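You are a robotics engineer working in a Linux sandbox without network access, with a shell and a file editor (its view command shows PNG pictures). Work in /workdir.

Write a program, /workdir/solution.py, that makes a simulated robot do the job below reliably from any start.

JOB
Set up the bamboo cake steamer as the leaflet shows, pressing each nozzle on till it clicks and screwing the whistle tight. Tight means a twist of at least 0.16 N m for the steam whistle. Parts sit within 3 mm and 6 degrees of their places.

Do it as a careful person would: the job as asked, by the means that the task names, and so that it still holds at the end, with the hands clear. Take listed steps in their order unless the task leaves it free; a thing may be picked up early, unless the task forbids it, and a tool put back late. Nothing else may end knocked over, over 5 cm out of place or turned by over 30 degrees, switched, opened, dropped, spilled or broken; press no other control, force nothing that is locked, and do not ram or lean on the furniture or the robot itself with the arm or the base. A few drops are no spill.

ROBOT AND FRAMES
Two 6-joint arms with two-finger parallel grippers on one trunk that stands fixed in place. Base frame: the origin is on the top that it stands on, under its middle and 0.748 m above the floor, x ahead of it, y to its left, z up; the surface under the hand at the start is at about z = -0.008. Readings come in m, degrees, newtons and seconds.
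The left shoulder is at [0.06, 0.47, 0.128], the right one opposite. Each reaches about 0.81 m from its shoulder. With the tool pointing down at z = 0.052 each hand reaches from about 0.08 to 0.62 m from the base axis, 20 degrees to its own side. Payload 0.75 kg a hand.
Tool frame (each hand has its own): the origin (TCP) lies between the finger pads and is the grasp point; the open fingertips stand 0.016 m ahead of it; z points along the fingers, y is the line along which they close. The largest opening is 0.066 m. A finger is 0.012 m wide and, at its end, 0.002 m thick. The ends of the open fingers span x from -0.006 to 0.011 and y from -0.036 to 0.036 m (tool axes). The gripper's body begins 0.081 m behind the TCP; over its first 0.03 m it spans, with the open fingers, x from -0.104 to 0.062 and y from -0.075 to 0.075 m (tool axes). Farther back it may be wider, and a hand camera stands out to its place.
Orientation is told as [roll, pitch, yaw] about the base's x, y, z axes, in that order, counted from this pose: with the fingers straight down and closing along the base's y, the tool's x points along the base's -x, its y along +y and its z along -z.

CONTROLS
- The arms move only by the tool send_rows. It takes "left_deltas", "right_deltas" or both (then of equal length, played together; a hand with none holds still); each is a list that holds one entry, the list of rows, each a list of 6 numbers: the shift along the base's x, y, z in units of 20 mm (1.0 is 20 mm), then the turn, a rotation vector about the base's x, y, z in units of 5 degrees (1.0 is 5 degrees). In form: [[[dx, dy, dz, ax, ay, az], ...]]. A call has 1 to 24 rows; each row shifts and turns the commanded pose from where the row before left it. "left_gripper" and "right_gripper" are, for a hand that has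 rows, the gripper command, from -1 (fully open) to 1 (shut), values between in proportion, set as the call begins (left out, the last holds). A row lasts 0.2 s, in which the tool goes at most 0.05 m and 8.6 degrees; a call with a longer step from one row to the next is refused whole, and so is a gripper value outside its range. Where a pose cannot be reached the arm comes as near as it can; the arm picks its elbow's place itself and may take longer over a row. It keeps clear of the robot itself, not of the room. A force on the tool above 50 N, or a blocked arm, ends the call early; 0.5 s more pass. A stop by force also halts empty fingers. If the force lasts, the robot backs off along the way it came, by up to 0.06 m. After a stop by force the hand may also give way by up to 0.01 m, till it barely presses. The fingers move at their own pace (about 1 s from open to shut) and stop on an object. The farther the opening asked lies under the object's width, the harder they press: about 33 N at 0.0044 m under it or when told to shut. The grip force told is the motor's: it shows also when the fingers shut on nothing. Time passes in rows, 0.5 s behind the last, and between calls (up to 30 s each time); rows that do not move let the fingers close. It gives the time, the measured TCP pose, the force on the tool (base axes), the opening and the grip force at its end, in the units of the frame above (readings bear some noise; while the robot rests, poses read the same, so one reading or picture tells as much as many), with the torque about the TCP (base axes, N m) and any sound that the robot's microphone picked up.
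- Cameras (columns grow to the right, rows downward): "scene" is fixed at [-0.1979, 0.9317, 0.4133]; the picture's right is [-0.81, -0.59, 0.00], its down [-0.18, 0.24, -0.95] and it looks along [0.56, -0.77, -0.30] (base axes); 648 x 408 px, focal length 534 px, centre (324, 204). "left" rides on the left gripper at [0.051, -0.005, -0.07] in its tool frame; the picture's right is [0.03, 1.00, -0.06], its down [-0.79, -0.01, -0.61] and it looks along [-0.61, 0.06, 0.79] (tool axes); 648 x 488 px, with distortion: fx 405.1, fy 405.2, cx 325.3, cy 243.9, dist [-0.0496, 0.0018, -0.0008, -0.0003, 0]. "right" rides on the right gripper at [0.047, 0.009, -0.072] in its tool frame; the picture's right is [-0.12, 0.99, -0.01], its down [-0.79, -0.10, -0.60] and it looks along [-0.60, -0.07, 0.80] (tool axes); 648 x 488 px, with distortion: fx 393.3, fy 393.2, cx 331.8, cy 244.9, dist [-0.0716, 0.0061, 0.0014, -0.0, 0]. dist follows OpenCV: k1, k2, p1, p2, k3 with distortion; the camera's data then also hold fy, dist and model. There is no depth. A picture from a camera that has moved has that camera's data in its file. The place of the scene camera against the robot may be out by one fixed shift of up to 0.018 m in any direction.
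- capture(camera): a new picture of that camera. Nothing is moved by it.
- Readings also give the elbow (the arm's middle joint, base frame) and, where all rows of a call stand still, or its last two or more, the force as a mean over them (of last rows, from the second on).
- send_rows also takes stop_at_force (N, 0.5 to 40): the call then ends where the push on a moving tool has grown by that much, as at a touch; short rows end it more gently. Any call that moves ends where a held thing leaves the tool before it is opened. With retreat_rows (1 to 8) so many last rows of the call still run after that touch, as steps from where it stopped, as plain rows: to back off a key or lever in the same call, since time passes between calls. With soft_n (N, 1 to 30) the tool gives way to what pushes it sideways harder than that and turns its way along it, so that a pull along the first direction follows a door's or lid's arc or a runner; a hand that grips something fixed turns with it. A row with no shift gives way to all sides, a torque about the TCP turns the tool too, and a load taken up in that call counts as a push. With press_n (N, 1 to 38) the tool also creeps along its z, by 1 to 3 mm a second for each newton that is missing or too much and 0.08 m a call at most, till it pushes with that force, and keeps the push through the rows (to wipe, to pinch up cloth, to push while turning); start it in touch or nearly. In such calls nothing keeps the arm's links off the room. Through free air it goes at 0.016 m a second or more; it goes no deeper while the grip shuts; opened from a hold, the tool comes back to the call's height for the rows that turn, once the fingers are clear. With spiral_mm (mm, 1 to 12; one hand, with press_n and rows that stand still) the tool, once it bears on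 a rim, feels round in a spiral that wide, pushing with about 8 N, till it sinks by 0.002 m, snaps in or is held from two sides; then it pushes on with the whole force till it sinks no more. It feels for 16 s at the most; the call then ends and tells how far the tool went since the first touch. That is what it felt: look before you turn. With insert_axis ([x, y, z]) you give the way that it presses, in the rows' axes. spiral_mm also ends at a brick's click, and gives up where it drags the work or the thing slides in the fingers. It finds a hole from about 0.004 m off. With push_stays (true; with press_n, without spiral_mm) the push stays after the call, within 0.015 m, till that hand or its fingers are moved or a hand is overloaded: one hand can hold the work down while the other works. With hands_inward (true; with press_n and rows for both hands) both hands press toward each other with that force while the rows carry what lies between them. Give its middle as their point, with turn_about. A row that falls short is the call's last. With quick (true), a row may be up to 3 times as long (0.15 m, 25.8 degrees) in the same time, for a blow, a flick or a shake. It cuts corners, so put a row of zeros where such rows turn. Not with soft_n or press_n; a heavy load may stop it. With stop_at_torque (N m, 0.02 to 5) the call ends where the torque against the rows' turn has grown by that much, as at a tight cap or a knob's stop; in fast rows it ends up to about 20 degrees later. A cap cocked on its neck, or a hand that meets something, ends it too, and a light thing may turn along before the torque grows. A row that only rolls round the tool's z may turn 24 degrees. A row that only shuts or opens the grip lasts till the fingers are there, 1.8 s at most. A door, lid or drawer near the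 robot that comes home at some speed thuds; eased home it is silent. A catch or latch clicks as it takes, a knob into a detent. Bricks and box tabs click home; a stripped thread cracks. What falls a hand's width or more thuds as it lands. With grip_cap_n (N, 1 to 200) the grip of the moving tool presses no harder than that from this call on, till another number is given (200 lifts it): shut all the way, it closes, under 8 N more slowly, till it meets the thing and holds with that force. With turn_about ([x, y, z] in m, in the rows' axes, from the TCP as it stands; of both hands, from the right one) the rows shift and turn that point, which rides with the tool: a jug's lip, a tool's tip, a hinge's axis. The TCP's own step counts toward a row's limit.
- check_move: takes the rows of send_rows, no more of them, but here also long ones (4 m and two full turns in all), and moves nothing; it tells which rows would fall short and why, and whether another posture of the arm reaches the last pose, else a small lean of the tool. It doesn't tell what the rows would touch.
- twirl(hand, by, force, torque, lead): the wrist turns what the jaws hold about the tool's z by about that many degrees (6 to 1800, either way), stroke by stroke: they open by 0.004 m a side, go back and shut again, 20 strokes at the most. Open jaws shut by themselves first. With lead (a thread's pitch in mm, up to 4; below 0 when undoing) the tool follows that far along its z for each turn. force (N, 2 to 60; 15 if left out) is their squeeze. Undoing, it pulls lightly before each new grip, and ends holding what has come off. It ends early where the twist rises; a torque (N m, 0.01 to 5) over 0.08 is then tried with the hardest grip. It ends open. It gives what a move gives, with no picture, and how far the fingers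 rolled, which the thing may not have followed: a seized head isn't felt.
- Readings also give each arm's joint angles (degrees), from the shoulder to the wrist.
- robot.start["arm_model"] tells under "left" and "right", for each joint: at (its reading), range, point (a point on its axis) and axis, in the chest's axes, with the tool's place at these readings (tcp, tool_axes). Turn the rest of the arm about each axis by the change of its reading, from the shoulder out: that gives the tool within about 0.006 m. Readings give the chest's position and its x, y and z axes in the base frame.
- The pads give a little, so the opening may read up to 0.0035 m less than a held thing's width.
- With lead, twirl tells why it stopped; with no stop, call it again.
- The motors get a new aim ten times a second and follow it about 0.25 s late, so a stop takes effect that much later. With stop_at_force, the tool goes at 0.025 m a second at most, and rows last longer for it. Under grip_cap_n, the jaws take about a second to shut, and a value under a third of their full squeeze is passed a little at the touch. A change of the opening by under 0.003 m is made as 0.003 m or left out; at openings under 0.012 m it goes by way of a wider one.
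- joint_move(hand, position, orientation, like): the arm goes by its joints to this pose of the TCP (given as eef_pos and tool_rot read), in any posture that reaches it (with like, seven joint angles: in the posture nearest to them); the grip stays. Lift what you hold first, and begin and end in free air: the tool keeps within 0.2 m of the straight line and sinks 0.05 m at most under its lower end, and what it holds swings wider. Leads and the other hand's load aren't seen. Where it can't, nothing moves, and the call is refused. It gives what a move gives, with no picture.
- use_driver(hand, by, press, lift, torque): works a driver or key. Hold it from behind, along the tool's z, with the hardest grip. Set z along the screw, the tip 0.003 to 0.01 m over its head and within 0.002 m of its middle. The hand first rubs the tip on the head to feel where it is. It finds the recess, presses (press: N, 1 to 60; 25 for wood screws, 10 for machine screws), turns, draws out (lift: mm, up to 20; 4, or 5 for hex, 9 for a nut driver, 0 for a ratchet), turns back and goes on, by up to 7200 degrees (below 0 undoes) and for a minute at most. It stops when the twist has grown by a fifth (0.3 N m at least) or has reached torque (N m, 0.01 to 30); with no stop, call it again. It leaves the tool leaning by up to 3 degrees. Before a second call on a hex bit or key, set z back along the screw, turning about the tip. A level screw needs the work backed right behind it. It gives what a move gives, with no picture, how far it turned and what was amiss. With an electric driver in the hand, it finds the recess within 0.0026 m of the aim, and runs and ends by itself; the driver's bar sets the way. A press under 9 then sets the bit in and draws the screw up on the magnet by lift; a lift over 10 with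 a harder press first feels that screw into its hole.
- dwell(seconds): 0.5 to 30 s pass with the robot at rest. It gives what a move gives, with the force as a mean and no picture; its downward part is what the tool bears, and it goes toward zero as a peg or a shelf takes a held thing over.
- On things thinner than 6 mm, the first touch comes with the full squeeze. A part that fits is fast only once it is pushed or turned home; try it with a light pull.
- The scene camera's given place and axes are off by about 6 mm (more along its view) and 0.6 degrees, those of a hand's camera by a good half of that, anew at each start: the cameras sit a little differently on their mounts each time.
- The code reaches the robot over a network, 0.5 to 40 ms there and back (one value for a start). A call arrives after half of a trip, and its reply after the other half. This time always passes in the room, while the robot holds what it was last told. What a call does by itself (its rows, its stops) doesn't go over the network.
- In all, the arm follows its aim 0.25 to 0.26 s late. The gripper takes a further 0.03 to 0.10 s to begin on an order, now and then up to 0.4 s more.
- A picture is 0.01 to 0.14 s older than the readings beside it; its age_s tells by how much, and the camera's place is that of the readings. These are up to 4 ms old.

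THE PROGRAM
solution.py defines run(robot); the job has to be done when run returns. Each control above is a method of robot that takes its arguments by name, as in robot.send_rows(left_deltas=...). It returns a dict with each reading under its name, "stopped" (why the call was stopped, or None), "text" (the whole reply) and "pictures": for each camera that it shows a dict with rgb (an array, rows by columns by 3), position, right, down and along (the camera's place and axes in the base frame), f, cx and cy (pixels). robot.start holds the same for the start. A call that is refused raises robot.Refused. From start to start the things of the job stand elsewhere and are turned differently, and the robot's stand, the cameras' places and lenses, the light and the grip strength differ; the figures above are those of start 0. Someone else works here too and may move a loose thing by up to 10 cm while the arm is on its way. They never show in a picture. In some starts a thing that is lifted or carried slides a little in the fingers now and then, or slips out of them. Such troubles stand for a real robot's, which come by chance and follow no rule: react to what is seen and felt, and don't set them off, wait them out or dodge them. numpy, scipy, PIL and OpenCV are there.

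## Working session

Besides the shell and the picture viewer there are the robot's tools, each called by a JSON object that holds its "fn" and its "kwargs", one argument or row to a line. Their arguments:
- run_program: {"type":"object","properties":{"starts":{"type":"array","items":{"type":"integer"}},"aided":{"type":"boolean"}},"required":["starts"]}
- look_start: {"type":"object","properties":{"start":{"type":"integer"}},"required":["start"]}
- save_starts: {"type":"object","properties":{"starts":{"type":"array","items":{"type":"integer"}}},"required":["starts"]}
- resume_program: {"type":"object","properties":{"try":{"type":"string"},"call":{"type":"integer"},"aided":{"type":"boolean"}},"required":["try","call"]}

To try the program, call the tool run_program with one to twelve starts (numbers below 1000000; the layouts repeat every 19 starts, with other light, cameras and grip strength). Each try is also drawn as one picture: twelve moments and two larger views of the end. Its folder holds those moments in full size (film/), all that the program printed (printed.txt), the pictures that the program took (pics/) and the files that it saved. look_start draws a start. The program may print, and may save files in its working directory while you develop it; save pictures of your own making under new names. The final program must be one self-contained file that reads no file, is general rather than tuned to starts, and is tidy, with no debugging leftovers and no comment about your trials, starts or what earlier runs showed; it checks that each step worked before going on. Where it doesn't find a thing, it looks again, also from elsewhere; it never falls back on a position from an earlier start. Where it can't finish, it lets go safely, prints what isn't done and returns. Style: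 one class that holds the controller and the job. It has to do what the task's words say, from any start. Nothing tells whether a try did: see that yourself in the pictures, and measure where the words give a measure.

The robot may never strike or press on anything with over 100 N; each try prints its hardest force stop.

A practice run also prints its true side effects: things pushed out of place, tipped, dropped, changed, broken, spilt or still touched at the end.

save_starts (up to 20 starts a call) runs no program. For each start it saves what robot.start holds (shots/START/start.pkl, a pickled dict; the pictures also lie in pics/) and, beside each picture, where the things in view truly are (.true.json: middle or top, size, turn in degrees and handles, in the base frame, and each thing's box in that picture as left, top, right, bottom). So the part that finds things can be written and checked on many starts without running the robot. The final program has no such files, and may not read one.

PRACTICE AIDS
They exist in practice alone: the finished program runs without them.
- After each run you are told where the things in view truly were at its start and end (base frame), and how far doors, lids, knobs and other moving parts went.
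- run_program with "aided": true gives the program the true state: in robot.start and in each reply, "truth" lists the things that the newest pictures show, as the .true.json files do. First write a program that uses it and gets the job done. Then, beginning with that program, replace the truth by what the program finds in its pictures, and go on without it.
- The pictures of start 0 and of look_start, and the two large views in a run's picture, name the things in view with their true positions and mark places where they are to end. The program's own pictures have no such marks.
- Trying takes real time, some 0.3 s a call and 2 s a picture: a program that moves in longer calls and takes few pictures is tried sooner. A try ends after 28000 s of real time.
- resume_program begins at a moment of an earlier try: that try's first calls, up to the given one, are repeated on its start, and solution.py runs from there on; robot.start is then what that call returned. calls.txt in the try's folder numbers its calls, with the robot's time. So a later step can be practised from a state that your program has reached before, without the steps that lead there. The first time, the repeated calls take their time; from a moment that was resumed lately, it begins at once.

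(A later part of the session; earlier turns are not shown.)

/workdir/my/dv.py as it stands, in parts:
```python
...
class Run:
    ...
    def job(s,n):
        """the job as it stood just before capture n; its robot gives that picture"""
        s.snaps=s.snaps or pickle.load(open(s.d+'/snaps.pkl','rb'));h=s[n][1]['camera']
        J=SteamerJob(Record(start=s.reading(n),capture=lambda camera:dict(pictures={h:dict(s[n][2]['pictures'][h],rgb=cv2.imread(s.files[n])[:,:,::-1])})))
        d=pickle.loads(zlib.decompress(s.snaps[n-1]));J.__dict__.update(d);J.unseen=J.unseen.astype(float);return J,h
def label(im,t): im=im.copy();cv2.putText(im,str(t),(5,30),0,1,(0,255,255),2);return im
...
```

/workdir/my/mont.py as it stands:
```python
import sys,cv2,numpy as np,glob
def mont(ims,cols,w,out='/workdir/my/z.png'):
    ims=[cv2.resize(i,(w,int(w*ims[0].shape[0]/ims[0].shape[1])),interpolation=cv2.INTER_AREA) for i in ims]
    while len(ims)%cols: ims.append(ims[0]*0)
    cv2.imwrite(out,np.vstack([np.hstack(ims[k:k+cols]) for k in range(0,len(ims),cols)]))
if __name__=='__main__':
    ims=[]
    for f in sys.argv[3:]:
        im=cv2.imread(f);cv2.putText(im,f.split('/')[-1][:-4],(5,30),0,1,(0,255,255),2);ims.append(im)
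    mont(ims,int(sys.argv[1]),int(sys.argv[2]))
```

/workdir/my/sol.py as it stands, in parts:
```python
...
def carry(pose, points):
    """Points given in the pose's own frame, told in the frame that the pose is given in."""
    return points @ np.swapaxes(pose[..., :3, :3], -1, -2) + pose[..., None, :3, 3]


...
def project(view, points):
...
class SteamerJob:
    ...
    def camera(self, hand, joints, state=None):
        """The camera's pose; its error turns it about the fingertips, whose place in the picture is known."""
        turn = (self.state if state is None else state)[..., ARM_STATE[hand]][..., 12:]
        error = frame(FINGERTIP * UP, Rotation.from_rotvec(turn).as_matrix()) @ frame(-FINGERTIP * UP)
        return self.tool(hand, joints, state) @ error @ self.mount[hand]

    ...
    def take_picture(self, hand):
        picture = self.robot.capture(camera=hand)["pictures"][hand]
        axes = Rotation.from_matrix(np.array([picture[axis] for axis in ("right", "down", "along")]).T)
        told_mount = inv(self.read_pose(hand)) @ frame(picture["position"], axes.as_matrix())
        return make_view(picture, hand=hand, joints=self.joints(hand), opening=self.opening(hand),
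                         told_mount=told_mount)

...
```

```bash
cd /workdir; cat src/7_job.py
```

```text
    def vantage(self, target, distance, hands=HANDS):
        """A hand and a pose from which its camera looks steeply down on the target, ahead of the fingers."""
        axes = pointing(np.arange(0, 360, 30)[:, None] * DEG, np.arange(-30, 50, 15) * DEG).reshape(-1, 3, 3)
        ray = about(Y, -24 * DEG) @ UP
        choices = []
        for hand in hands:
            poses = frame(target, axes) @ frame(-self.mount[hand][:3, 3] - distance * ray)
            joints = self.joints_for(hand, poses)
            fine = (joint_room(joints) > 2 * DEG) & (self.clearance(hand, joints, FULL_OPENING) > 0.02)
            sight = target - (axes @ ray)[:, None] * np.linspace(0.05, distance, 12)[:, None]
            costs = ((axes @ ray)[:, 2] + np.any(self.free_space(sight) < 0, 1) + self.random.uniform(0, 0.15, len(axes))
                     + 0.2 * norm((joints - self.joints(hand)) * JOINT_WEIGHT, axis=1))
            choices += [(cost, hand, pose) for cost, pose in zip(costs[fine], poses[fine])]
        return min(choices, key=lambda choice: choice[0])[1:] if choices else (None, None)

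    # ------------------------------------------------------------------ searching

    def look(self, hand, rests=USUAL_RESTS, further=lambda view: []):
        """Takes a picture and notes all that it shows; further may find more parts in it."""
        view = self.take_picture(hand)
        self.prepare(view)
        drift = np.arange(ARM_STATE[hand].start, ARM_STATE[hand].start + 6)
        self.spread[drift, drift] += (0.04 * DEG) ** 2
        view.load_seen = self.held[hand] and self.note_load(view, self.held[hand])
        view.boiler_seen = self.note_boiler(view)
        rests = {kind: rests[kind] for kind in rests if self.lacking(kind)}
        view.parts = self.note_surroundings(view, rests, further(view))
        self.note_table(view)
        return view

    def look_for(self, hand, part):
        """Looks at a part from where the hand is; returns it as it is now, unless it has moved or turned much."""
        pose = self.pose_of(part)
        self.loosen(part, 4 * MM)
        for seen in self.look(hand, further=lambda view: self.spot_again(view, part)).parts:
            change = self.pose_of(seen) - pose
            if seen.kind == part.kind and norm(change[:3, 3]) < 0.02 and norm(change[:3, 2]) < 20 * DEG:
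                return seen
        self.forget(part)
        self.miss(pose[:3, 3])
        raise Setback("the %s isn't where it was" % part.kind)

    def look_at(self, target, distance, **how):
        """Looks at a place with whichever hand sees it best; gives nothing if neither can."""
        hand, pose = self.vantage(target, distance)
        if hand is None:
            return None
        self.park(HANDS[hand == "left"])
        self.travel(hand, pose, opening=None if self.held[hand] else FULL_OPENING)
        return self.look(hand, **how)

    def find_boiler_again(self):
        """Looks for the boiler round the place where it stood."""
        old = self.pose_of(self.boiler)
        views = [view for view in (self.look_at(end, 0.28) for end in carry(old, np.eye(3)[:1] * [[0.08], [-0.08]])) if view]
        steps = np.arange(-0.132, 0.133, 4 * MM)
        shifts = np.array(list(product(steps, steps, [0])))
        guesses = []
        for view in views:
            view.field = edge_field(view, 3.5)
        for turned in old @ frame(axes=about(Z, np.arange(-36, 37, 2) * DEG)):
            scores = np.zeros(len(shifts))
            for view in views:
                poses = self.to_view(view, shifted(turned, shifts))
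                points, tangents = boiler_edges(self.stacks, inv(self.to_view(view, turned))[:3, 3])
                scores += np.prod(edge_agreement(view, carry(poses, points[::3]), tangents[::3] @ poses[0, :3, :3].T), 0)
            guesses.append((scores.max(), shifted(turned, shifts[scores.argmax()])))
        self.boiler = self.new_thing("boiler", max(guesses, key=lambda guess: guess[0])[1], 0.0, BOILER[2])
        if not sum(self.note_boiler(view) for view in views):
            self.boiler = self.new_thing("boiler", old, 0.0, BOILER[2])
            raise Setback("the boiler can't be made out")

    def search(self, kind):
        """Looks over the likeliest places for missing parts; longer, and in all ways, if it has none of this kind."""
        def further(view):
            fits = self.spot_on_boiler(view, kind) if kind in missing and self.dropped and view.boiler_seen else []
            if count >= 6:
                fits += self.spot_stray(self.table_only(view), kind, self.floor(view, 0), stands_out=True)
            return fits

        places = np.insert(CELLS, 2, self.table + 0.01, -1)
        on_boiler = np.all(abs(carry(inv(self.pose_of(self.boiler)), places)) < BOILER * self.scale, -1)
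        possible = (self.from_edge(places) > 0) & (self.free_space(places) > 5 * MM) | on_boiler & self.dropped
        places[on_boiler] += BOILER[2] * UP
        for count in range(20):
            missing = {other: RESTS[other] for other in ORDER if len(self.parts(other)) < len(self.lacking(other))}
            chances = cv2.GaussianBlur(self.unseen * possible, (0, 0), 0.04 / CELL) * possible
            if not missing or self.parts(kind) and (count >= 6 or chances.max() < 0.5):
                return
            target = places.reshape(-1, 3)[chances.argmax()]
            view = self.look_at(target, self.random.uniform(0.24, 0.34), rests={**USUAL_RESTS, **missing},
                                further=further)
            self.unseen[norm(places - target, axis=-1) < 0.08] *= 0.4
            for station in self.lacking(kind) if view and kind == "strainer" and self.dropped else []:
                if self.height_in_place(view, kind, station) is not None:
                    self.stacks[station].append(kind)
                    raise Setback("a strainer has fallen into its place")
        if not self.parts(kind):
            raise Setback("no %s is to be seen" % kind)

    # ------------------------------------------------------------------ handling

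    def note_load(self, view, load):
        """Measures how the part sits in the fingers; tells whether it was seen there."""
        tool = self.tool(view.hand, view.joints)

        def grasp(slip):
            return nudged(frame(PAD), slip) @ frame(-PAD) @ load.grasp

        slips = np.array(list(product(np.arange(-12, 12.1, 1.5) * MM, [0], np.arange(-9, 21.1, 1.5) * MM,
                                      [0], np.arange(-24, 25, 4) * DEG, [0])))
        poses = self.to_view(view, tool @ grasp(slips))
        field, view.field = view.field, edge_field(view, 3.5)
        scores = likeness(view, load.kind, poses[:, :3, 3], poses[:, :3, 2])
        best = np.argmax(scores - 2 * norm(slips[:, :3], axis=1) - 0.2 * abs(slips[:, 4]))
        freedom = freedoms(self.to_view(view, tool), [2 * MM, 0.7 * MM, 2 * MM], [0.7, 3, 0.7])
        kept, slid = (fit_part(view, load.kind, pose, freedom)
                      for pose in (self.to_view(view, tool @ load.grasp), poses[best]))
        fit = slid if slid.merit > kept.merit + 0.1 else kept
        view.field, view.load_merit = field, (kept.merit, slid.merit)
        hide(view, carry(fit.pose, 1.08 * skin_of(load.kind)))
        if fit.merit < 0.35:
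            return False
        equations = condensed(fit, 0.03, 2 * DEG)
        twist, slope = slopes(lambda slip: twist_between(fit.pose, self.to_view(view, tool @ grasp(slip))), np.zeros(6))
        doubt = np.array([MM, 0.5 * MM, MM, 0.5 * DEG, 2 * DEG, 0.5 * DEG])
        if norm(np.cross(twist[:3], unit(fit.pose[:3, 3]))) > 1.5 * MM or norm(twist[3:]) > 6 * DEG:
            doubt[::2] *= 6
        rows = np.vstack([equations[:, :6] @ slope, np.diag(1 / doubt)])
        load.grasp = grasp(np.linalg.lstsq(rows, np.r_[equations @ np.r_[-twist, 1], np.zeros(6)], rcond=None)[0])
        return True

    def park(self, hand):
        pose = self.survey_pose(hand, *PARKED)
        if norm(self.tool(hand)[:3, 3] - pose[:3, 3]) > 0.05:
            self.travel(hand, pose)

    def pick(self, part, leg):
        """Looks at the part from close by, takes it and lifts it."""
        hand, hold, planned = leg.hand, leg.hold, self.pose_of(part)
        self.park(HANDS[hand == "left"])
        self.travel(hand, leg.pick @ STAND_OFF[1], opening=max(hold.opening, 0.05))
        part = self.look_for(hand, part)
        pose = brought_to(planned, self.pose_of(part)) @ inv(planned) @ leg.pick
        if self.clearance(hand, self.joints_for(hand, pose[None]), hold.opening, part)[0] < -2 * MM:
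            raise Setback("something stands too close to the %s" % part.kind)
        self.glide(hand, pose @ STAND_OFF[0], opening=hold.opening)
        self.glide(hand, pose @ frame(-7 * MM * UP))
        self.settle(hand, pose, 1.8 * MM)
        self.set_grip(hand, 0)
        if not -4.5 * MM < self.opening(hand) - hold.width < 2 * MM:
            self.withdraw(hand, hold.opening)
            self.look_for(hand, part)
            raise Setback("the fingers missed the %s" % part.kind)
        self.forget(part)
        hold.grasp = shifted(hold.grasp, (inv(self.tool(hand)) @ pose @ hold.grasp - hold.grasp)[:3, 3] * [1, 0, 1])
        self.held[hand] = hold
        self.glide(hand, shifted(self.tool(hand), LIFT * UP))

    def bring(self, hand, place, **how):
        """Carries the held part to over a place and looks at both."""
        costs, tools = self.reach(hand, place, [self.held[hand]], **how)
        if not np.isfinite(costs[0]):
            raise Setback("the %s can't be put there as it is held" % self.held[hand].kind)
        self.travel(hand, shifted(tools[0], LIFT * UP))
        self.glide(hand, shifted(tools[0], 22 * MM * UP), rest=1)
        return self.look(hand)

    def holding_pose(self, hand, place):
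        """The tool pose that has the held part at this place."""
        return brought_to(self.tool(hand) @ self.held[hand].grasp, place) @ inv(self.held[hand].grasp)

    def lower(self, hand, pose, beyond=7 * MM):
        """Lowers the hand till it touches, or to so far beyond a pose; returns its height over that pose."""
        start = goal = height = self.off(hand, pose)[2]
        touch = TOUCH + np.clip(self.push(hand), 0, 1.5)
        while goal > -beyond:
            stride = np.clip(3 * (start - height - 5 * MM), 6 * MM, 15 * MM)
            goal = max(min(goal - 2 * MM, max(height - stride, 0)), -beyond)
            self.glide(hand, shifted(pose, goal * UP))
            height = self.off(hand, pose)[2]
            if self.push(hand) > touch:
                self.bear(hand, 4)
                break
        return height

    def put_down(self, hand, place, lean):
        """Sets the held part on the table and returns it as a loose part."""
        hold = self.held[hand]
        self.bring(hand, place)
        if self.free_space(place[None, :3, 3])[0] < 0.03:
            raise Setback("something has come to where the %s was to be set down" % hold.kind)
        pose = self.holding_pose(hand, place)
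        self.glide(hand, shifted(pose, 7 * MM * UP))
        self.lower(hand, pose)
        self.withdraw(hand, hold.opening)
        self.loose.append(self.new_thing(hold.kind, place, lean, resting_height(hold.kind, lean)))
        return self.look_for(hand, self.loose[-1])

    def free_hand(self, hand):
        """Sets whatever the hand holds on a free place of the table, upright if it can."""
        hold, here = self.held[hand], self.tool(hand)[:3, 3]
        choices = [(self.reach(hand, place, [hold])[0][0] + 5 * lean + 3 * norm(place[:3, 3] - here), place, lean)
                   for place, lean in self.resting_places(hold.kind, RESTS[hold.kind])]
        self.put_down(hand, *min(choices, key=lambda choice: choice[0])[1:])

    # ------------------------------------------------------------------ fitting

    def press(self, hand):
        """Pushes down harder and harder till the part clicks, and then on, to lay it flat; tells whether it did."""
        start, since_click = self.tool(hand), 0
        for force in [*range(15, HARDEST_PUSH, 7), *[HARDEST_PUSH] * 5]:
            since_click += self.clicked()
            if since_click > 3 or since_click > 1 and self.push(hand) > 24:
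                break
            try:
                self.bear(hand, min(33 if since_click else force, self.push(hand) + 14),
                          self.off(hand, start) * [-0.5, -0.5, 0])
            except Setback:
                if not self.clicked():
                    raise
                return True
        self.relax(hand)
        return self.clicked()

    def clicked(self):
        return any(word in sound for sound in self.sounds for word in ("snap", "click"))

    def fit(self, hand, station):
        """Puts the held part in its place at a station."""
        hold, kind = self.held[hand], self.held[hand].kind
        for _ in range(3):
            entry = ENTRY[kind] * self.scale
            view = self.bring(hand, shifted(self.seat(kind, station), entry * UP), skip=self.stacks[station],
                              easy_tilt=EASY_TILT[kind])
            self.sounds = []
            if not view.load_seen:
                raise Setback("the %s can't be made out in the fingers" % kind)
            if not view.boiler_seen:
                self.find_boiler_again()
            elif self.insert(hand, station) and (kind != "nozzle" or self.press(hand)):
                break
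            else:
                self.glide(hand, shifted(self.tool(hand), (entry + 5 * MM) * UP))
        else:
            raise Setback("the %s doesn't go home" % kind)
        self.stacks[station].append(kind)
        self.withdraw(hand, hold.width + 5 * MM if kind == "strainer" else hold.opening)
        view = self.look(hand)
        if kind != "nozzle":
            self.inspect(station, view)

    def insert(self, hand, station):
        """Lowers the held part toward its seat; tells whether it found its way in."""
        kind = self.held[hand].kind
        pose, end = self.holding_pose(hand, self.seat(kind, station)), STOP_SHORT.get(kind, 0) * self.scale
        if kind == "strainer":      # the fingers can't open inside the tube
            rim = self.seat("tube", station)[2, 3] + HEIGHT["tube"] / 2 * self.scale
            end = rim + 2 * MM - carry(pose, PAD)[0, 2]
        depth, pose = ENTRY[kind] * self.scale - end, shifted(pose, end * UP)
        self.glide(hand, shifted(pose, (depth + 9 * MM) * UP))
        self.settle(hand, shifted(pose, (depth + 3 * MM) * UP), MM)
        self.loosen(self.boiler, 0.7 * MM)
        for size in (0, 1, 1.4, 1.8):
            if size:
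                self.feel_round(hand, size)
            if norm(self.off(hand, pose)[:2]) > 3 * MM:
                break
            if self.lower(hand, pose, 0 if kind == "strainer" else 7 * MM) < min(depth / 2, 8 * MM):
                return True
        return self.clicked()

    def stroke(self, hand, pose, opening):
        """Tool poses, 5 degrees apart, as far as the hand can turn clockwise round the stud through this pose."""
        axis = self.seat("whistle", STUD)
        arc = axis @ frame(axes=about(Z, np.arange(120, -121, -5) * DEG)) @ inv(axis) @ pose
        joints, middle = self.joints_for(hand, arc), len(arc) // 2
        room, gap = joint_room(joints), self.clearance(hand, joints, opening, self.stacks[STUD])
        barred = np.flatnonzero((room < min(room[middle] / 2, 12 * DEG)) | (gap < 5 * MM))
        return arc[barred[barred < middle].max(initial=-1) + 1:barred[barred > middle].min(initial=len(arc))]

    def turn_whistle(self, hand, arc, hold):
        """Grips the whistle, turns it along an arc and lets go; returns the twist, if that stopped it."""
        self.settle(hand, arc[0], 1.2 * MM)
        if abs(self.off(hand, arc[0])[2]) > 4 * MM:
            raise Setback("the hand doesn't come to rest at the whistle")
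        self.set_grip(hand, 0)
        if abs(self.opening(hand) + MM - hold.width) > 3 * MM:
            raise Setback("the fingers missed the whistle")
        step, twists, stopped = 0, [0], False
        while step < len(arc) - 1 and not stopped:
            step = min(step + (1 if max(twists[-2:]) > 0.1 else 6), len(arc) - 1)
            height = max(self.off(hand, arc[step])[2] - 0.4 * MM * (self.push(hand) < 3), -4 * MM)
            self.glide(hand, shifted(arc[step], height * UP))
            twists.append(-self.read_pose(hand)[:3, 2] @ self.reading[hand + "_torque"])
            stopped = twists[-1] > 1.5 * TIGHT or np.sum(np.array(twists) > TIGHT) >= 4
        self.set_grip(hand, hold.width + 9 * MM)
        if not stopped:
            self.move(hand, self.joints_for(hand, arc[:0:-1][1::3]))
        return max(twists) if stopped else None

    def tighten(self):
        """Screws down the whistle that sits on the stud, stroke by stroke, till it is tight."""
        grasps = [grasp for grasp in self.grasps("whistle") if grasp.for_fitting]
        place, stack = self.seat("whistle", STUD), self.stacks[STUD]
        choices = [(cost, hand, tool) for hand in HANDS
                   for cost, tool in zip(*self.reach(hand, shifted(place, 2 * MM * UP), grasps, stack, 12))]
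        cost, hand, pose = min(choices, key=lambda choice: choice[0])
        if not np.isfinite(cost):
            raise Setback("no hand gets at the whistle")
        self.park(HANDS[hand == "left"])
        self.travel(hand, pose @ STAND_OFF[1], opening=0.05)
        if not self.look(hand).boiler_seen:
            self.find_boiler_again()
            raise Setback("the boiler isn't where it was")
        pose = self.seat("whistle", STUD) @ inv(place) @ pose
        arc = self.stroke(hand, pose, grasps[0].opening)
        if len(arc) < 8:
            raise Setback("there is no room to turn the whistle")
        self.glide(hand, pose @ frame(-0.055 * UP), pose @ frame(-7 * MM * UP), opening=grasps[0].opening)
        if self.setbacks:       # it may be cocked on its thread
            self.turn_whistle(hand, arc[7::-1], grasps[0])
        for turned in range(0, 2500, 5 * len(arc) - 5):
            twist = self.turn_whistle(hand, arc, grasps[0])
            if twist:
                break
        self.withdraw(hand, grasps[0].opening)
        self.loosen(self.boiler, MM)
        height = self.inspect(STUD, self.look(hand))
        if not twist or turned < 500 and height > 2.2 * MM:
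            raise Setback("the whistle doesn't screw down")
        print("the whistle is tightened to %.2f N m" % twist)
        self.tight = True

    def height_in_place(self, view, kind, station):
        """How far over its seat the picture shows a part, if it shows it sitting right."""
        highest = 8 * MM if kind == "whistle" else 3.5 * MM
        kind = kind.replace("strainer", "knob")
        seat = self.to_view(view, self.seat(kind, station))
        fit = fit_part(view, kind, seat, freedoms(seat, [2 * MM] * 3, [3, 3, 0]))
        error = twist_between(self.seat(kind, station), self.from_view(view, fit.pose))
        view.check = (fit.merit, fit.quality, error)
        straight_on = norm(error[:2]) < 2.8 * MM and norm(error[3:5]) < 5 * DEG
        return error[2] if fit.merit > 0.4 and straight_on and -3.5 * MM < error[2] < highest else None

    def inspect(self, station, view):
        """Makes sure that a station's last part sits right, if need be from other sides; returns how high."""
        kind = self.stacks[station][-1]
        top = self.seat(kind, station)[:3, 3] + HEIGHT[kind] / 2 * UP
        for distance in (0.15, 0.18, 0.21, None):
            height = self.height_in_place(view, kind, station)
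            if height is not None:
                return height
            view = distance and self.look_at(top, distance) or view
        self.stacks[station].pop()
        askew = self.note_parts(view, self.spot_on_boiler(view, kind))
        if not askew and self.height_in_place(view, self.stacks[station][-1], station) is None:
            self.stacks[station].append(kind)
            print("the %s covers its seat, but can't be made out well" % kind)
            return np.inf
        self.dropped = True
        self.miss(top)
        raise Setback("the %s doesn't sit right" % kind)

    def supply(self, kind):
        """Fetches a part of this kind and fits it: one that lies on the boiler first, else the outermost."""
        self.search(kind)
        stations = sorted(self.lacking(kind), key=lambda station: self.seat(kind, station)[1, 3])
        parts = sorted(self.parts(kind)[:len(stations)], key=lambda part: self.pose_of(part)[1, 3])
        end = 0 if self.pose_of(parts[0])[1, 3] < 0 else -1
        part, station = parts[end], stations[end]
        for stray in self.parts(kind):
            if stray.height > BOILER[2]:
                part, place = stray, self.pose_of(stray)
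                station = min(stations, key=lambda station: norm((self.seat(kind, station) - place)[:2, 3]))
        for _ in range(6):
            leg = self.plan(part, station)
            self.pick(part, leg)
            if not leg.by_way_of:
                return self.fit(leg.hand, station)
            part = self.put_down(leg.hand, leg.by_way_of.place, leg.by_way_of.lean)
        raise Setback("the %s can't be brought to its place" % kind)

    def advance(self):
        """Does the leaflet's next step; tells when a last look at each station has shown all done."""
        kind = next((kind for kind in ORDER if self.lacking(kind)), None)
        if kind != "whistle" and not self.tight:
            return self.tighten()
        if kind:
            return self.supply(kind)
        for station in range(STUD):
            view = self.look_at(self.seat("lid", station)[:3, 3], 0.18)
            if view:
                self.inspect(station, view)
        return True

    def recover(self):
        """After a setback: gets the hands into free air and empties them."""
        def gap(hand):
            return self.clearance(hand, self.joints(hand)[None], self.opening(hand), load=self.held[hand])[0]

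        for hand in HANDS:
            if not self.held[hand] and gap(hand) < 0.01:
                self.withdraw(hand, self.opening(hand) + 8 * MM)
            for _ in range(6):
                if self.held[hand] and gap(hand) < 0.01:
                    self.glide(hand, shifted(self.tool(hand), 0.015 * UP))
        for hand in HANDS:
            if self.held[hand]:
                self.free_hand(hand)

    def persist(self, step, *arguments):
        """Does a step, trying again after setbacks."""
        for self.setbacks in range(MOST_TRIES):
            try:
                if self.setbacks:
                    self.recover()
                return step(*arguments)
            except Setback as setback:
                if self.setbacks == MOST_TRIES - 1:
                    raise
                print("trying again:", setback)

    def assemble(self):
        try:
            self.persist(self.survey)
            if not any(self.persist(self.advance) for _ in range(30)):
                raise Setback("parts keep coming off")
            print("the steamer is set up")
        except Setback as setback:
            undone = ["fitting %d x %s" % (len(self.lacking(kind)), kind) for kind in ORDER if self.lacking(kind)]
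            print("giving up, as %s. Not done: %s" % (setback, ", ".join(undone + ["tightening"] * (not self.tight))))
        self.persist(self.stand_back)

    def stand_back(self):
        self.recover()
        for hand in HANDS:
            self.park(hand)


def run(robot):
    SteamerJob(robot).assemble()
```

```bash
cd /workdir; cat my/hooks.py my/m10.py my/m9.py my/mk.py my/ev.py my/dv.py my/ed.py; ls runs | tail -30
```

```text
def hook(name,after):
    f=getattr(SteamerJob,name)
    def w(J,*a,**k):
        pre=after(J,*a,**k);next(pre);r=f(J,*a,**k)
        try: pre.send(r)
        except StopIteration: pass
        return r
    setattr(SteamerJob,name,w)
_U=np.repeat([MM,DEG],3)
def _plan(J,part,st):
    t=_tm.time();r=yield
    note('PLAN',part.kind,(J.state[part.slot]*[1000,1000,1/DEG]).astype(int),round(part.lean/DEG),'st',st,r.hand[0],'tilt %.0f'%(np.arccos(-r.pick[2,2].clip(-1,1))/DEG),*(('via',(r.by_way_of.place[:2,3]*1000).astype(int),round(r.by_way_of.lean/DEG)) if r.by_way_of else ()))
def _note_load(J,v,load):
    g=load.grasp;r=yield;note(' load m%.2f %.2f'%v.load_merit,twist_between(g,load.grasp)/_U,'w %.1f/%.1f'%(v.opening*1000,load.width*1000),'tilt %.0f'%(np.arccos(-J.tool(v.hand)[2,2].clip(-1,1))/DEG))
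def _look(J,h,*a,**k):
    b=J.state[J.boiler.slot];v=yield;note('  look',h[0],(J.state[J.boiler.slot]-b)*[1000,1000,1/DEG] if v.boiler_seen else '-',' '.join(p.kind[:3] for p in v.parts),[len(J.parts(k))-len(J.lacking(k)) for k in ORDER])
def _command(J,c,**k):
    yield;r=J.reading
    if r['stopped'] or r.get('heard'): note(' EVENT',r['stopped'],r.get('heard'))
def _lower(J,h,*a,**k):
    r=yield;note(' lower %.1f F'%(r*1000),J.reading[h+'_contact_force'])
def _feel_round(J,h,size):
    yield;note(' feel',size)
def _turn_whistle(J,h,arc,hold):
    r=yield;note(' stroke',5*len(arc)-5,r)
def _height_in_place(J,v,k,st):
    r=yield;note(' check',k,'ok' if r is not None else 'NOTE','m%.2f q%.2f'%v.check[:2],v.check[2]/_U)
def _supply(J,k):
    _R.snap('supply');yield
def _fit(J,h,st):
    _R.snap('fit');yield
    if J.stacks[st][-1]=='nozzle': J.height_in_place(J.last_view[h],'nozzle',st)
for _n in'plan note_load look command lower height_in_place feel_round turn_whistle supply fit'.split(): hook(_n,globals()['_'+_n])
_si=Setback.__init__
def _init(s,*a): note('SETBACK',*a);_si(s,*a)
Setback.__init__=_init
def txt(J):
    t=[l for l in J.reading['text'].split('\n') if not l.startswith(('left_','right_','chest','time_s','truth'))];note('TEXT',' | '.join(t)[:700])
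def main(J):
    rng=np.random.default_rng(int(abs(J.reading['left_eef_pos'][0])*1e4));todo={'nozzle':1,'tube':1,'strainer':1,'lid':1};pick=SteamerJob.pick
    def pick2(J,part,leg):
        pick(J,part,leg);h=leg.hand
        if todo.get(part.kind) and not RESUME and J.from_edge(J.tool(h)[:3,3])>.12:
            todo[part.kind]-=1;T=J.tool(h)
            J.glide(h,nudged(T,np.r_[0,0,rng.uniform(.01,.06),T[:3,1]*rng.choice([-1,1])*rng.uniform(10,28)*DEG]))
            J.set_grip(h,leg.hold.width+.012);J.command('dwell',seconds=1.0);note('INJECT',part.kind);J.set_grip(h,0)
    SteamerJob.pick=pick2
    if RESUME: J.survey=int
    J.assemble()
def main(J):
    if RESUME: J.survey=int
    J.assemble()
"""mk.py main_file [run_dir call] -> solution.py with dev wrapper"""
import sys,glob,pickle,base64
s=''.join(open(f).read() for f in sorted(glob.glob('/workdir/src/[0-9]*.py')));open('/workdir/my/sol.py','w').write(s)
if sys.argv[1]!='final':
    s+=open('/workdir/my/devhead.py').read()+open('/workdir/my/hooks.py').read()+open(sys.argv[1]).read()
    if len(sys.argv)>2:
        S=pickle.load(open(sys.argv[2]+'/snaps.pkl','rb'));n=int(sys.argv[3]);k=[k for k in S if isinstance(k,tuple) and k[1]==n] or [n]
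        s+='\nRESUME=(%d,%r)\n'%(n,base64.b64encode(S[k[0]]))
compile(s,'s','exec');open('/workdir/solution.py','w').write(s)
"""short digest of dev.txt"""
import sys,glob,re
for d in sorted(glob.glob('/workdir/runs/'+sys.argv[1]+('' if 'start' in sys.argv[1] else '*')),key=lambda d:int(d.split('start')[-1])):
    L=open(d+'/dev.txt').read().split('\n');c=lambda w:sum(w in l for l in L)
    print('==',d.split('/')[-1],'plans',c('PLAN'),'looks',c(' look '),'snaps',c('snap'),'feels',c(' feel '),'strokes',c(' stroke '),[l.split()[-2] for l in L if ' stroke ' in l][-1:])
    for l in L:
        x=[float(a) for a in re.findall(r'-?\d+\.\d*',l)]
        if 'SETBACK' in l or 'NOTE' in l or ('EVENT' in l and 'None snap' not in l) or (' check' in l and (x[0]<.47 or max(map(abs,x[2:4]))>1.7 or abs(x[4])>(5 if 'whistle' in l else 2))) or (' load' in l and (max(x[:2])<.45 or max(map(abs,x[2:5]))>2.5 or abs(x[6])>5)): print(re.sub(' +',' ',l)[:170])
import sys,pickle,glob,zlib,os;sys.path.insert(0,'/workdir/my')
from sol import *
from mont import mont
np.set_printoptions(suppress=True,linewidth=220,precision=1)
class Run:
    def __init__(s,name):
        s.d=sorted(glob.glob('/workdir/runs/'+name+('' if 'start' in name else '*')))[0];s.log=pickle.load(open(s.d+'/log.pkl','rb'))
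        s.n0=len(open(s.d+'/calls.txt').readlines())-len(s.log)+1
        fs=sorted(glob.glob(s.d+'/pics/*.png'),key=lambda f:int(f.split('/')[-1].split('_')[0]));cs=[i+s.n0 for i,l in enumerate(s.log) if l[0]=='capture']
        s.files=dict(zip(cs[::-1],fs[::-1]));s.snaps=None
    def __getitem__(s,n): return s.log[n-s.n0]
    def reading(s,n):
        while 'left_eef_pos' not in s[n][2]: n-=1
        return s[n][2]
    def job(s,n):
        """the job as it stood just before capture n; its robot gives that picture"""
        s.snaps=s.snaps or pickle.load(open(s.d+'/snaps.pkl','rb'));h=s[n][1]['camera']
        J=SteamerJob(Record(start=s.reading(n),capture=lambda camera:dict(pictures={h:dict(s[n][2]['pictures'][h],rgb=cv2.imread(s.files[n])[:,:,::-1])})))
        d=pickle.loads(zlib.decompress(s.snaps[n-1]));J.__dict__.update(d);J.unseen=J.unseen.astype(float);return J,h
def label(im,t): im=im.copy();cv2.putText(im,str(t),(5,30),0,1,(0,255,255),2);return im
def dots(im,v,P,col=(255,255,0),r=1):
    for u in project(v,P):
        if abs(u).max()<2000: cv2.circle(im,tuple(np.round(u).astype(int)),r,col,-1)
if __name__=='__main__':
    R=Run(sys.argv[2])
    if sys.argv[1]=='p': mont([label(cv2.imread(R.files[int(n)]),n) for n in sys.argv[5:]],int(sys.argv[3]),int(sys.argv[4]))
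    if sys.argv[1]=='o':
        ims=[]
        for n in map(int,sys.argv[5:]):
            J,h=R.job(n);v=J.look(h);im=label(cv2.imread(R.files[n]),n);P=J.to_view(v,J.pose_of(J.boiler));dots(im,v,carry(P,boiler_edges(J.stacks,inv(P)[:3,3])[0]),(255,0,255))
            for k,P in [(p.kind,J.pose_of(p)) for p in J.parts()]+([(J.held[h].kind,J.tool(h)@J.held[h].grasp)] if J.held[h] else []):
                P=J.to_view(v,P);dots(im,v,carry(P,round_edges(k,inv(P)[:3,3])[0]))
            ims.append(im)
        mont(ims,int(sys.argv[3]),int(sys.argv[4]))
    if sys.argv[1]=='t':
        J=SteamerJob(Record(start=None))
        for i in range(max(int(sys.argv[3]),R.n0+1),min(int(sys.argv[4])+1,R.n0+len(R.log))):
            n,k,r,d=R[i]
            if n=='capture': print(i,'capture');continue
            h=k.get('hand') or ('left' if 'left_deltas' in k else 'right');J.reading=r;J.state=d['state'];T=J.tool(h)
            aim=R[i+1][3]['aim'][h] if i+1<R.n0+len(R.log) else None
            print(i,'/'.join([x for x in d['stack'] if x not in('move','send','glide')][-2:]),h[0],carry(T,PAD)[0]*1000,'y%.0f'%(heading(T[:3,1])/DEG-90),'F',np.array(r[h+'_contact_force']).round().astype(int),'T',r[h+'_torque'][2],'w%.1f'%(J.opening(h)*1000),int(r[h+'_finger_force']),('lead %s'%((aim-J.joints(h))/DEG).round(1) if aim is not None and 'l' in sys.argv[5:] else ''),{a:b for a,b in r.items() if not a.startswith(('left','right','chest','time_s','text','pictures','truth','stops so')) and b} or '')
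def snap(R,tag,n=None):
    S=pickle.load(open(R.d+'/snaps.pkl','rb'));k=[k for k in S if isinstance(k,tuple) and k[0]==tag and n in(None,k[1])][-1]
    J=SteamerJob(Record(start=R.reading(k[1])));J.__dict__.update(pickle.loads(zlib.decompress(S[k])));J.unseen=J.unseen.astype(float);return J
def drawmap(J,k=600):
    im=np.zeros((int(1.0*k),int(1.5*k),3),np.uint8);px=lambda p:(int((.75-p[1])*k),int((.85-p[0])*k))
    P=np.insert(CELLS,2,J.table+.005,-1);f=J.free_space(P)
    for c,b,g in zip(CELLS.reshape(-1,2),J.bare.ravel(),f.ravel()):
        if b or g<0: cv2.circle(im,px(c),2,(160,160,160) if g<0 else (40,60,110),-1)
    for p in J.loose:
        Q=J.pose_of(p);cv2.putText(im,'%s%.1f'%(p.kind[0],p.credit),px(Q[:3,3]),0,.5,(0,255,255),1);cv2.line(im,px(Q[:3,3]),px(Q[:3,3]+.04*Q[:3,2]),(0,255,0),2)
    cv2.circle(im,px(J.seat('stud',STUD)[:3,3]),4,(0,0,255),-1)
    return im
import glob
def _find(a):
    fs=[f for f in sorted(glob.glob('/workdir/src/*.py')) if a in open(f).read()]
    assert len(fs)==1 and open(fs[0]).read().count(a)==1,('match',a[:70],fs)
    return fs[0],open(fs[0]).read()
def rep(a,b):
    f,s=_find(a);open(f,'w').write(s.replace(a,b))
def fn(name,new,method=False):
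    """replace a whole function or method"""
    ind='    ' if method else '';a='\n'+ind+'def '+name+'(';f,s=_find(a);i=s.index(a)+1;L=s[i:].split('\n');k=1
    while k<len(L) and (L[k].strip()=='' or L[k].startswith(ind+'    ')): k+=1
    if new.strip():
        while L[k-1].strip()=='': k-=1
        s=s[:i]+new.strip('\n')+'\n'+'\n'.join(L[k:])
    else: s=s[:i]+'\n'.join(L[k:])
    open(f,'w').write(s)
def me(name,new): fn(name,new,True)
019_start8
020_start8
021_start0
021_start1
021_start2
021_start3
021_start4
021_start8
022_start1
022_start2
022_start4
022_start5
022_start6
022_start7
023_start10
023_start11
023_start12
023_start13
023_start14
023_start9
024_start15
024_start16
024_start17
024_start18
024_start5
024_start7
025_start101
025_start102
025_start103
025_start104
```

```bash
cd /workdir; python my/mk.py final; cat my/devhead.py; cat > my/t1.py <<'E'
from dv import *
for name in ['025_start101','025_start102','025_start103','025_start104']:
    R=Run(name);last={}
    print('==',name)
    for i,l in enumerate(R.log):
        for t in l[2].get('truth',[]) or []:
            n,c,yaw,tilt=t
            key=(tuple(np.round(np.array(c)*200)),round((tilt or 0)/5))
            if tilt and tilt>20 and c[2]<0.03 and last.get(n)!=key: print(i+R.n0,n,np.array(c)*1000,yaw,tilt)
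            last[n]=key
E
python my/t1.py | head -80
```

```text
# ---- dev wrapper
import pickle as _pk, time as _tm, traceback as _tb, base64 as _b64, zlib as _zl, sys as _sys
np.set_printoptions(suppress=True,linewidth=200,precision=1)
class Logged:
    def __init__(s,robot):
        s.r=robot;s.start=robot.start;s.Refused=robot.Refused;s.log=[('start',{},s.strip(robot.start),None)];s.job=None;s.n0=0;s.snaps={}
    def strip(s,r):
        r=dict(r);r['pictures']={c:{k:v for k,v in p.items() if k!='rgb'} for c,p in r.get('pictures',{}).items()};return r
    def __getattr__(s,n):
        def call(**k):
            if n=='capture': s.snap()
            r=getattr(s.r,n)(**k);f=_sys._getframe(1);st=[]
            while f and f.f_code.co_name!='run': st.append(f.f_code.co_name);f=f.f_back
            s.log.append((n,k,s.strip(r),dict(aim=dict(s.job.aim),stack=[x for x in st[::-1] if x not in('command','w','main')],state=s.job.state[:32].copy())));return r
        return call
    def n(s): return s.n0+len(s.log)-1
    def snap(s,tag=None):
        d={k:v for k,v in s.job.__dict__.items() if k not in('robot','reading','last_view')}
        d['unseen']=d['unseen'].astype(np.float16)
        d['last_view']={h:Record(**{k:getattr(v,k) for k in('usable','focal','centre','lens','opening','hand','joints')}) for h,v in s.job.last_view.items()}
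        s.snaps[s.n() if tag is None else (tag,s.n())]=_zl.compress(_pk.dumps(d),1)
_LOG=open('dev.txt','w');_R=None
def note(*a): print('[%d]'%_R.n(),*a,file=_LOG,flush=True)
def run(robot):
    global _R
    R=_R=Logged(robot);J=R.job=SteamerJob(R);t=_tm.process_time()
    if RESUME:
        R.n0=RESUME[0];J.__dict__.update(_pk.loads(_zl.decompress(_b64.b64decode(RESUME[1]))));J.unseen=J.unseen.astype(float)
    try: main(J)
    except Exception: print(_tb.format_exc()[-420:])
    R.snap('end');print('calls',R.n(),'cpu %.0f'%(_tm.process_time()-t))
    _pk.dump(R.log,open('log.pkl','wb'));_pk.dump(R.snaps,open('snaps.pkl','wb'))
RESUME=None
== 025_start101Traceback (most recent call last):
  File "/workdir/my/t1.py", line 7, in <module>
    n,c,yaw,tilt=t
    ^^^^^^^^^^^^
ValueError: too many values to unpack (expected 4)
```

```bash
cd /workdir; cat > my/t1.py <<'E'
from dv import *
for name in ['025_start101','025_start102','025_start103','025_start104']:
    R=Run(name);last={}
    print('==',name)
    for i,l in enumerate(R.log):
        for t in l[2].get('truth',[]) or []:
            if 'centre' not in t: continue
            n,c,yaw,tilt=t['name'],t['centre'],t.get('yaw'),t.get('tilt')
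            key=(tuple(np.round(np.array(c)*100)),round((tilt or 0)/5))
            if tilt and tilt>20 and c[2]<0.02 and last.get(n)!=key and 'whistle' not in n: print(i+R.n0,n,np.array(c)*1000,yaw,tilt)
            last[n]=key
print(t)
E
python my/t1.py | head -80
```

```text
== 025_start101
339 bamboo tube [ 306. -402.   11.] -76.0 90
340 bamboo tube [ 307. -402.   11.] -80.0 90
341 bamboo tube [ 307. -402.   11.] -80.0 90
342 bamboo tube [ 307. -402.   11.] -80.0 90
343 bamboo tube [ 307. -402.   11.] -80.0 90
344 bamboo tube [ 307. -402.   11.] -80.0 90
345 bamboo tube [ 307. -402.   11.] -80.0 90
346 bamboo tube [ 307. -402.   11.] -80.0 90
347 bamboo tube [ 307. -402.   11.] -80.0 90
348 bamboo tube [ 307. -402.   11.] -80.0 90
349 bamboo tube [ 307. -402.   11.] -80.0 90
350 bamboo tube [ 307. -402.   11.] -80.0 90
351 bamboo tube [ 307. -402.   11.] -80.0 90
352 bamboo tube [ 307. -402.   11.] -80.0 90
353 bamboo tube [ 307. -402.   11.] -80.0 90
354 bamboo tube [ 307. -402.   11.] -80.0 90
355 bamboo tube [ 307. -402.   11.] -80.0 90
356 bamboo tube [ 307. -402.   11.] -80.0 90
357 bamboo tube [ 307. -402.   11.] -80.0 90
358 bamboo tube [ 307. -402.   11.] -80.0 90
359 bamboo tube [ 307. -402.   11.] -80.0 90
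360 bamboo tube [ 307. -402.   11.] -80.0 90
361 bamboo tube [ 307. -402.   11.] -80.0 90
362 bamboo tube [ 307. -402.   11.] -80.0 90
363 bamboo tube [ 307. -402.   11.] -80.0 90
364 bamboo tube [ 307. -402.   11.] -80.0 90
365 bamboo tube [ 307. -402.   11.] -80.0 90
366 bamboo tube [ 307. -402.   11.] -80.0 90
367 bamboo tube [ 307. -402.   11.] -80.0 90
452 tube strainer [163. -14.   1.] -62.0 105
453 tube strainer [163. -14.   1.] -61.0 105
454 tube strainer [163. -14.   1.] -61.0 105
455 tube strainer [163. -14.   1.] -61.0 105
456 tube strainer [163. -14.   1.] -61.0 105
457 tube strainer [163. -14.   1.] -61.0 105
458 tube strainer [163. -14.   1.] -61.0 105
459 tube strainer [163. -14.   1.] -61.0 105
460 tube strainer [163. -14.   1.] -61.0 105
461 tube strainer [163. -14.   1.] -61.0 105
462 tube strainer [163. -14.   1.] -61.0 105
463 tube strainer [163. -14.   1.] -61.0 105
464 tube strainer [163. -14.   1.] -61.0 105
465 tube strainer [163. -14.   1.] -61.0 105
466 tube strainer [163. -14.   1.] -61.0 105
467 tube strainer [163. -14.   1.] -61.0 105
468 tube strainer [163. -14.   1.] -61.0 105
469 tube strainer [163. -14.   1.] -61.0 105
470 tube strainer [163. -14.   1.] -61.0 105
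471 tube strainer [163. -14.   1.] -61.0 105
472 tube strainer [163. -14.   1.] -61.0 105
473 tube strainer [163. -14.   1.] -61.0 105
474 tube strainer [163. -14.   1.] -61.0 105
475 tube strainer [163. -14.   1.] -61.0 105
476 tube strainer [163. -14.   1.] -61.0 105
477 tube strainer [163. -14.   1.] -61.0 105
478 tube strainer [163. -14.   1.] -61.0 105
479 tube strainer [163. -14.   1.] -61.0 105
480 tube strainer [163. -14.   1.] -61.0 105
481 tube strainer [163. -14.   1.] -61.0 105
482 tube strainer [163. -14.   1.] -61.0 105
483 tube strainer [163. -14.   1.] -61.0 105
484 tube strainer [163. -14.   1.] -61.0 105
485 tube strainer [163. -14.   1.] -61.0 105
486 tube strainer [163. -14.   1.] -61.0 105
487 tube strainer [163. -14.   1.] -61.0 105
488 tube strainer [163. -14.   1.] -61.0 105
489 tube strainer [163. -14.   1.] -61.0 105
490 tube strainer [163. -14.   1.] -61.0 105
491 tube strainer [163. -14.   1.] -61.0 105
492 tube strainer [163. -14.   1.] -61.0 105
493 tube strainer [163. -14.   1.] -61.0 105
494 tube strainer [163. -14.   1.] -61.0 105
495 tube strainer [163. -14.   1.] -61.0 105
496 tube strainer [163. -14.   1.] -61.0 105
497 tube strainer [163. -14.   1.] -61.0 105
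498 tube strainer [163. -14.   1.] -61.0 105
499 tube strainer [163. -14.   1.] -61.0 105
500 tube strainer [163. -14.   1.] -61.0 105
501 tube strainer [163. -14.   1.] -61.0 105Traceback (most recent call last):
  File "/workdir/my/t1.py", line 10, in <module>
    if tilt and tilt>20 and c[2]<0.02 and last.get(n)!=key and 'whistle' not in n: print(i+R.n0,n,np.array(c)*1000,yaw,tilt)
                                                                                   ~~~~~^^^^^^^^^^^^^^^^^^^^^^^^^^^^^^^^^^^^
BrokenPipeError: [Errno 32] Broken pipe
```

```bash
cd /workdir; cat > my/t1.py <<'E'
from dv import *
for name in ['025_start101','025_start102','025_start103','025_start104']:
    R=Run(name);spans={}
    print('==',name)
    for i,l in enumerate(R.log):
        for t in l[2].get('truth',[]) or []:
            if 'centre' not in t: continue
            n,c,yaw,tilt=t['name'],t['centre'],t.get('yaw'),t.get('tilt')
            if tilt and tilt>20 and c[2]<0.02 and 'whistle' not in n:
                spans.setdefault((n,tuple(np.round(np.array(c[:2])*50).astype(int).tolist()),tilt),[]).append((i+R.n0,c,yaw))
    for k,v in spans.items():
        if len(v)>3: print(k[0],k[2],v[0][0],v[-1])
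print(t)
E
python my/t1.py | head -40
```

```text
== 025_start101
bamboo tube 90 339 (367, [0.307, -0.402, 0.011], -80.0)
tube strainer 105 452 (1037, [0.163, -0.014, 0.001], -61.0)
== 025_start102
bamboo tube 90 322 (332, [0.319, -0.442, 0.01], 103.0)
bamboo tube 90 338 (342, [0.198, -0.235, 0.01], 45.0)
bamboo tube 90 343 (374, [0.204, -0.229, 0.01], 46.0)
== 025_start103
bamboo tube 90 291 (313, [0.44, 0.503, 0.013], 101.0)
bamboo tube 90 319 (348, [0.326, 0.365, 0.012], 134.0)
== 025_start104
bamboo tube 90 366 (381, [0.308, -0.253, 0.01], 170.0)
bamboo tube 90 387 (399, [0.062, -0.245, 0.01], -134.0)
tube strainer 105 483 (861, [0.199, -0.105, 0.001], -168.0)
tube strainer 106 867 (1131, [0.075, -0.143, 0.001], -29.0)
{'name': 'steam whistle', 'centre': [0.347, -0.078, 0.101], 'size': [0.028, 0.028, 0.063], 'yaw': -74.0, 'tilt': 0, 'foot_top_z': [0.07, 0.132]}
```

```bash
cd /workdir; cat > my/t2.py <<'E'
from dv import *
ims=[]
for name,spans in [('025_start101',[(455,1037,[.163,-.014,.001])]),('025_start104',[(485,861,[.199,-.105,.001]),(868,1131,[.075,-.143,.001])])]:
    R=Run(name)
    for n in sorted(R.files):
        for a,b,c in spans:
            if a<=n<=b:
                J,h=R.job(n);v=J.take_picture(h);p=carry(inv(J.camera(h,v.joints)),np.array([c]))[0];u=project(v,p)
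                if 20<u[0]<628 and 20<u[1]<468 and p[2]>0:
                    im=cv2.imread(R.files[n]);k=int(.045*400/norm(p));cr=cv2.getRectSubPix(im,(2*k,2*k),tuple(map(float,u)))
                    ims.append(label(cv2.resize(cr,(240,240),interpolation=cv2.INTER_CUBIC),'%d %d'%(n,norm(p)*1000)))
print(len(ims));mont(ims[:48],8,200)
E
cat my/mont.py; python my/t2.py
```

```text
import sys,cv2,numpy as np,glob
def mont(ims,cols,w,out='/workdir/my/z.png'):
    ims=[cv2.resize(i,(w,int(w*ims[0].shape[0]/ims[0].shape[1])),interpolation=cv2.INTER_AREA) for i in ims]
    while len(ims)%cols: ims.append(ims[0]*0)
    cv2.imwrite(out,np.vstack([np.hstack(ims[k:k+cols]) for k in range(0,len(ims),cols)]))
if __name__=='__main__':
    ims=[]
    for f in sys.argv[3:]:
        im=cv2.imread(f);cv2.putText(im,f.split('/')[-1][:-4],(5,30),0,1,(0,255,255),2);ims.append(im)
    mont(ims,int(sys.argv[1]),int(sys.argv[2]))
115
```

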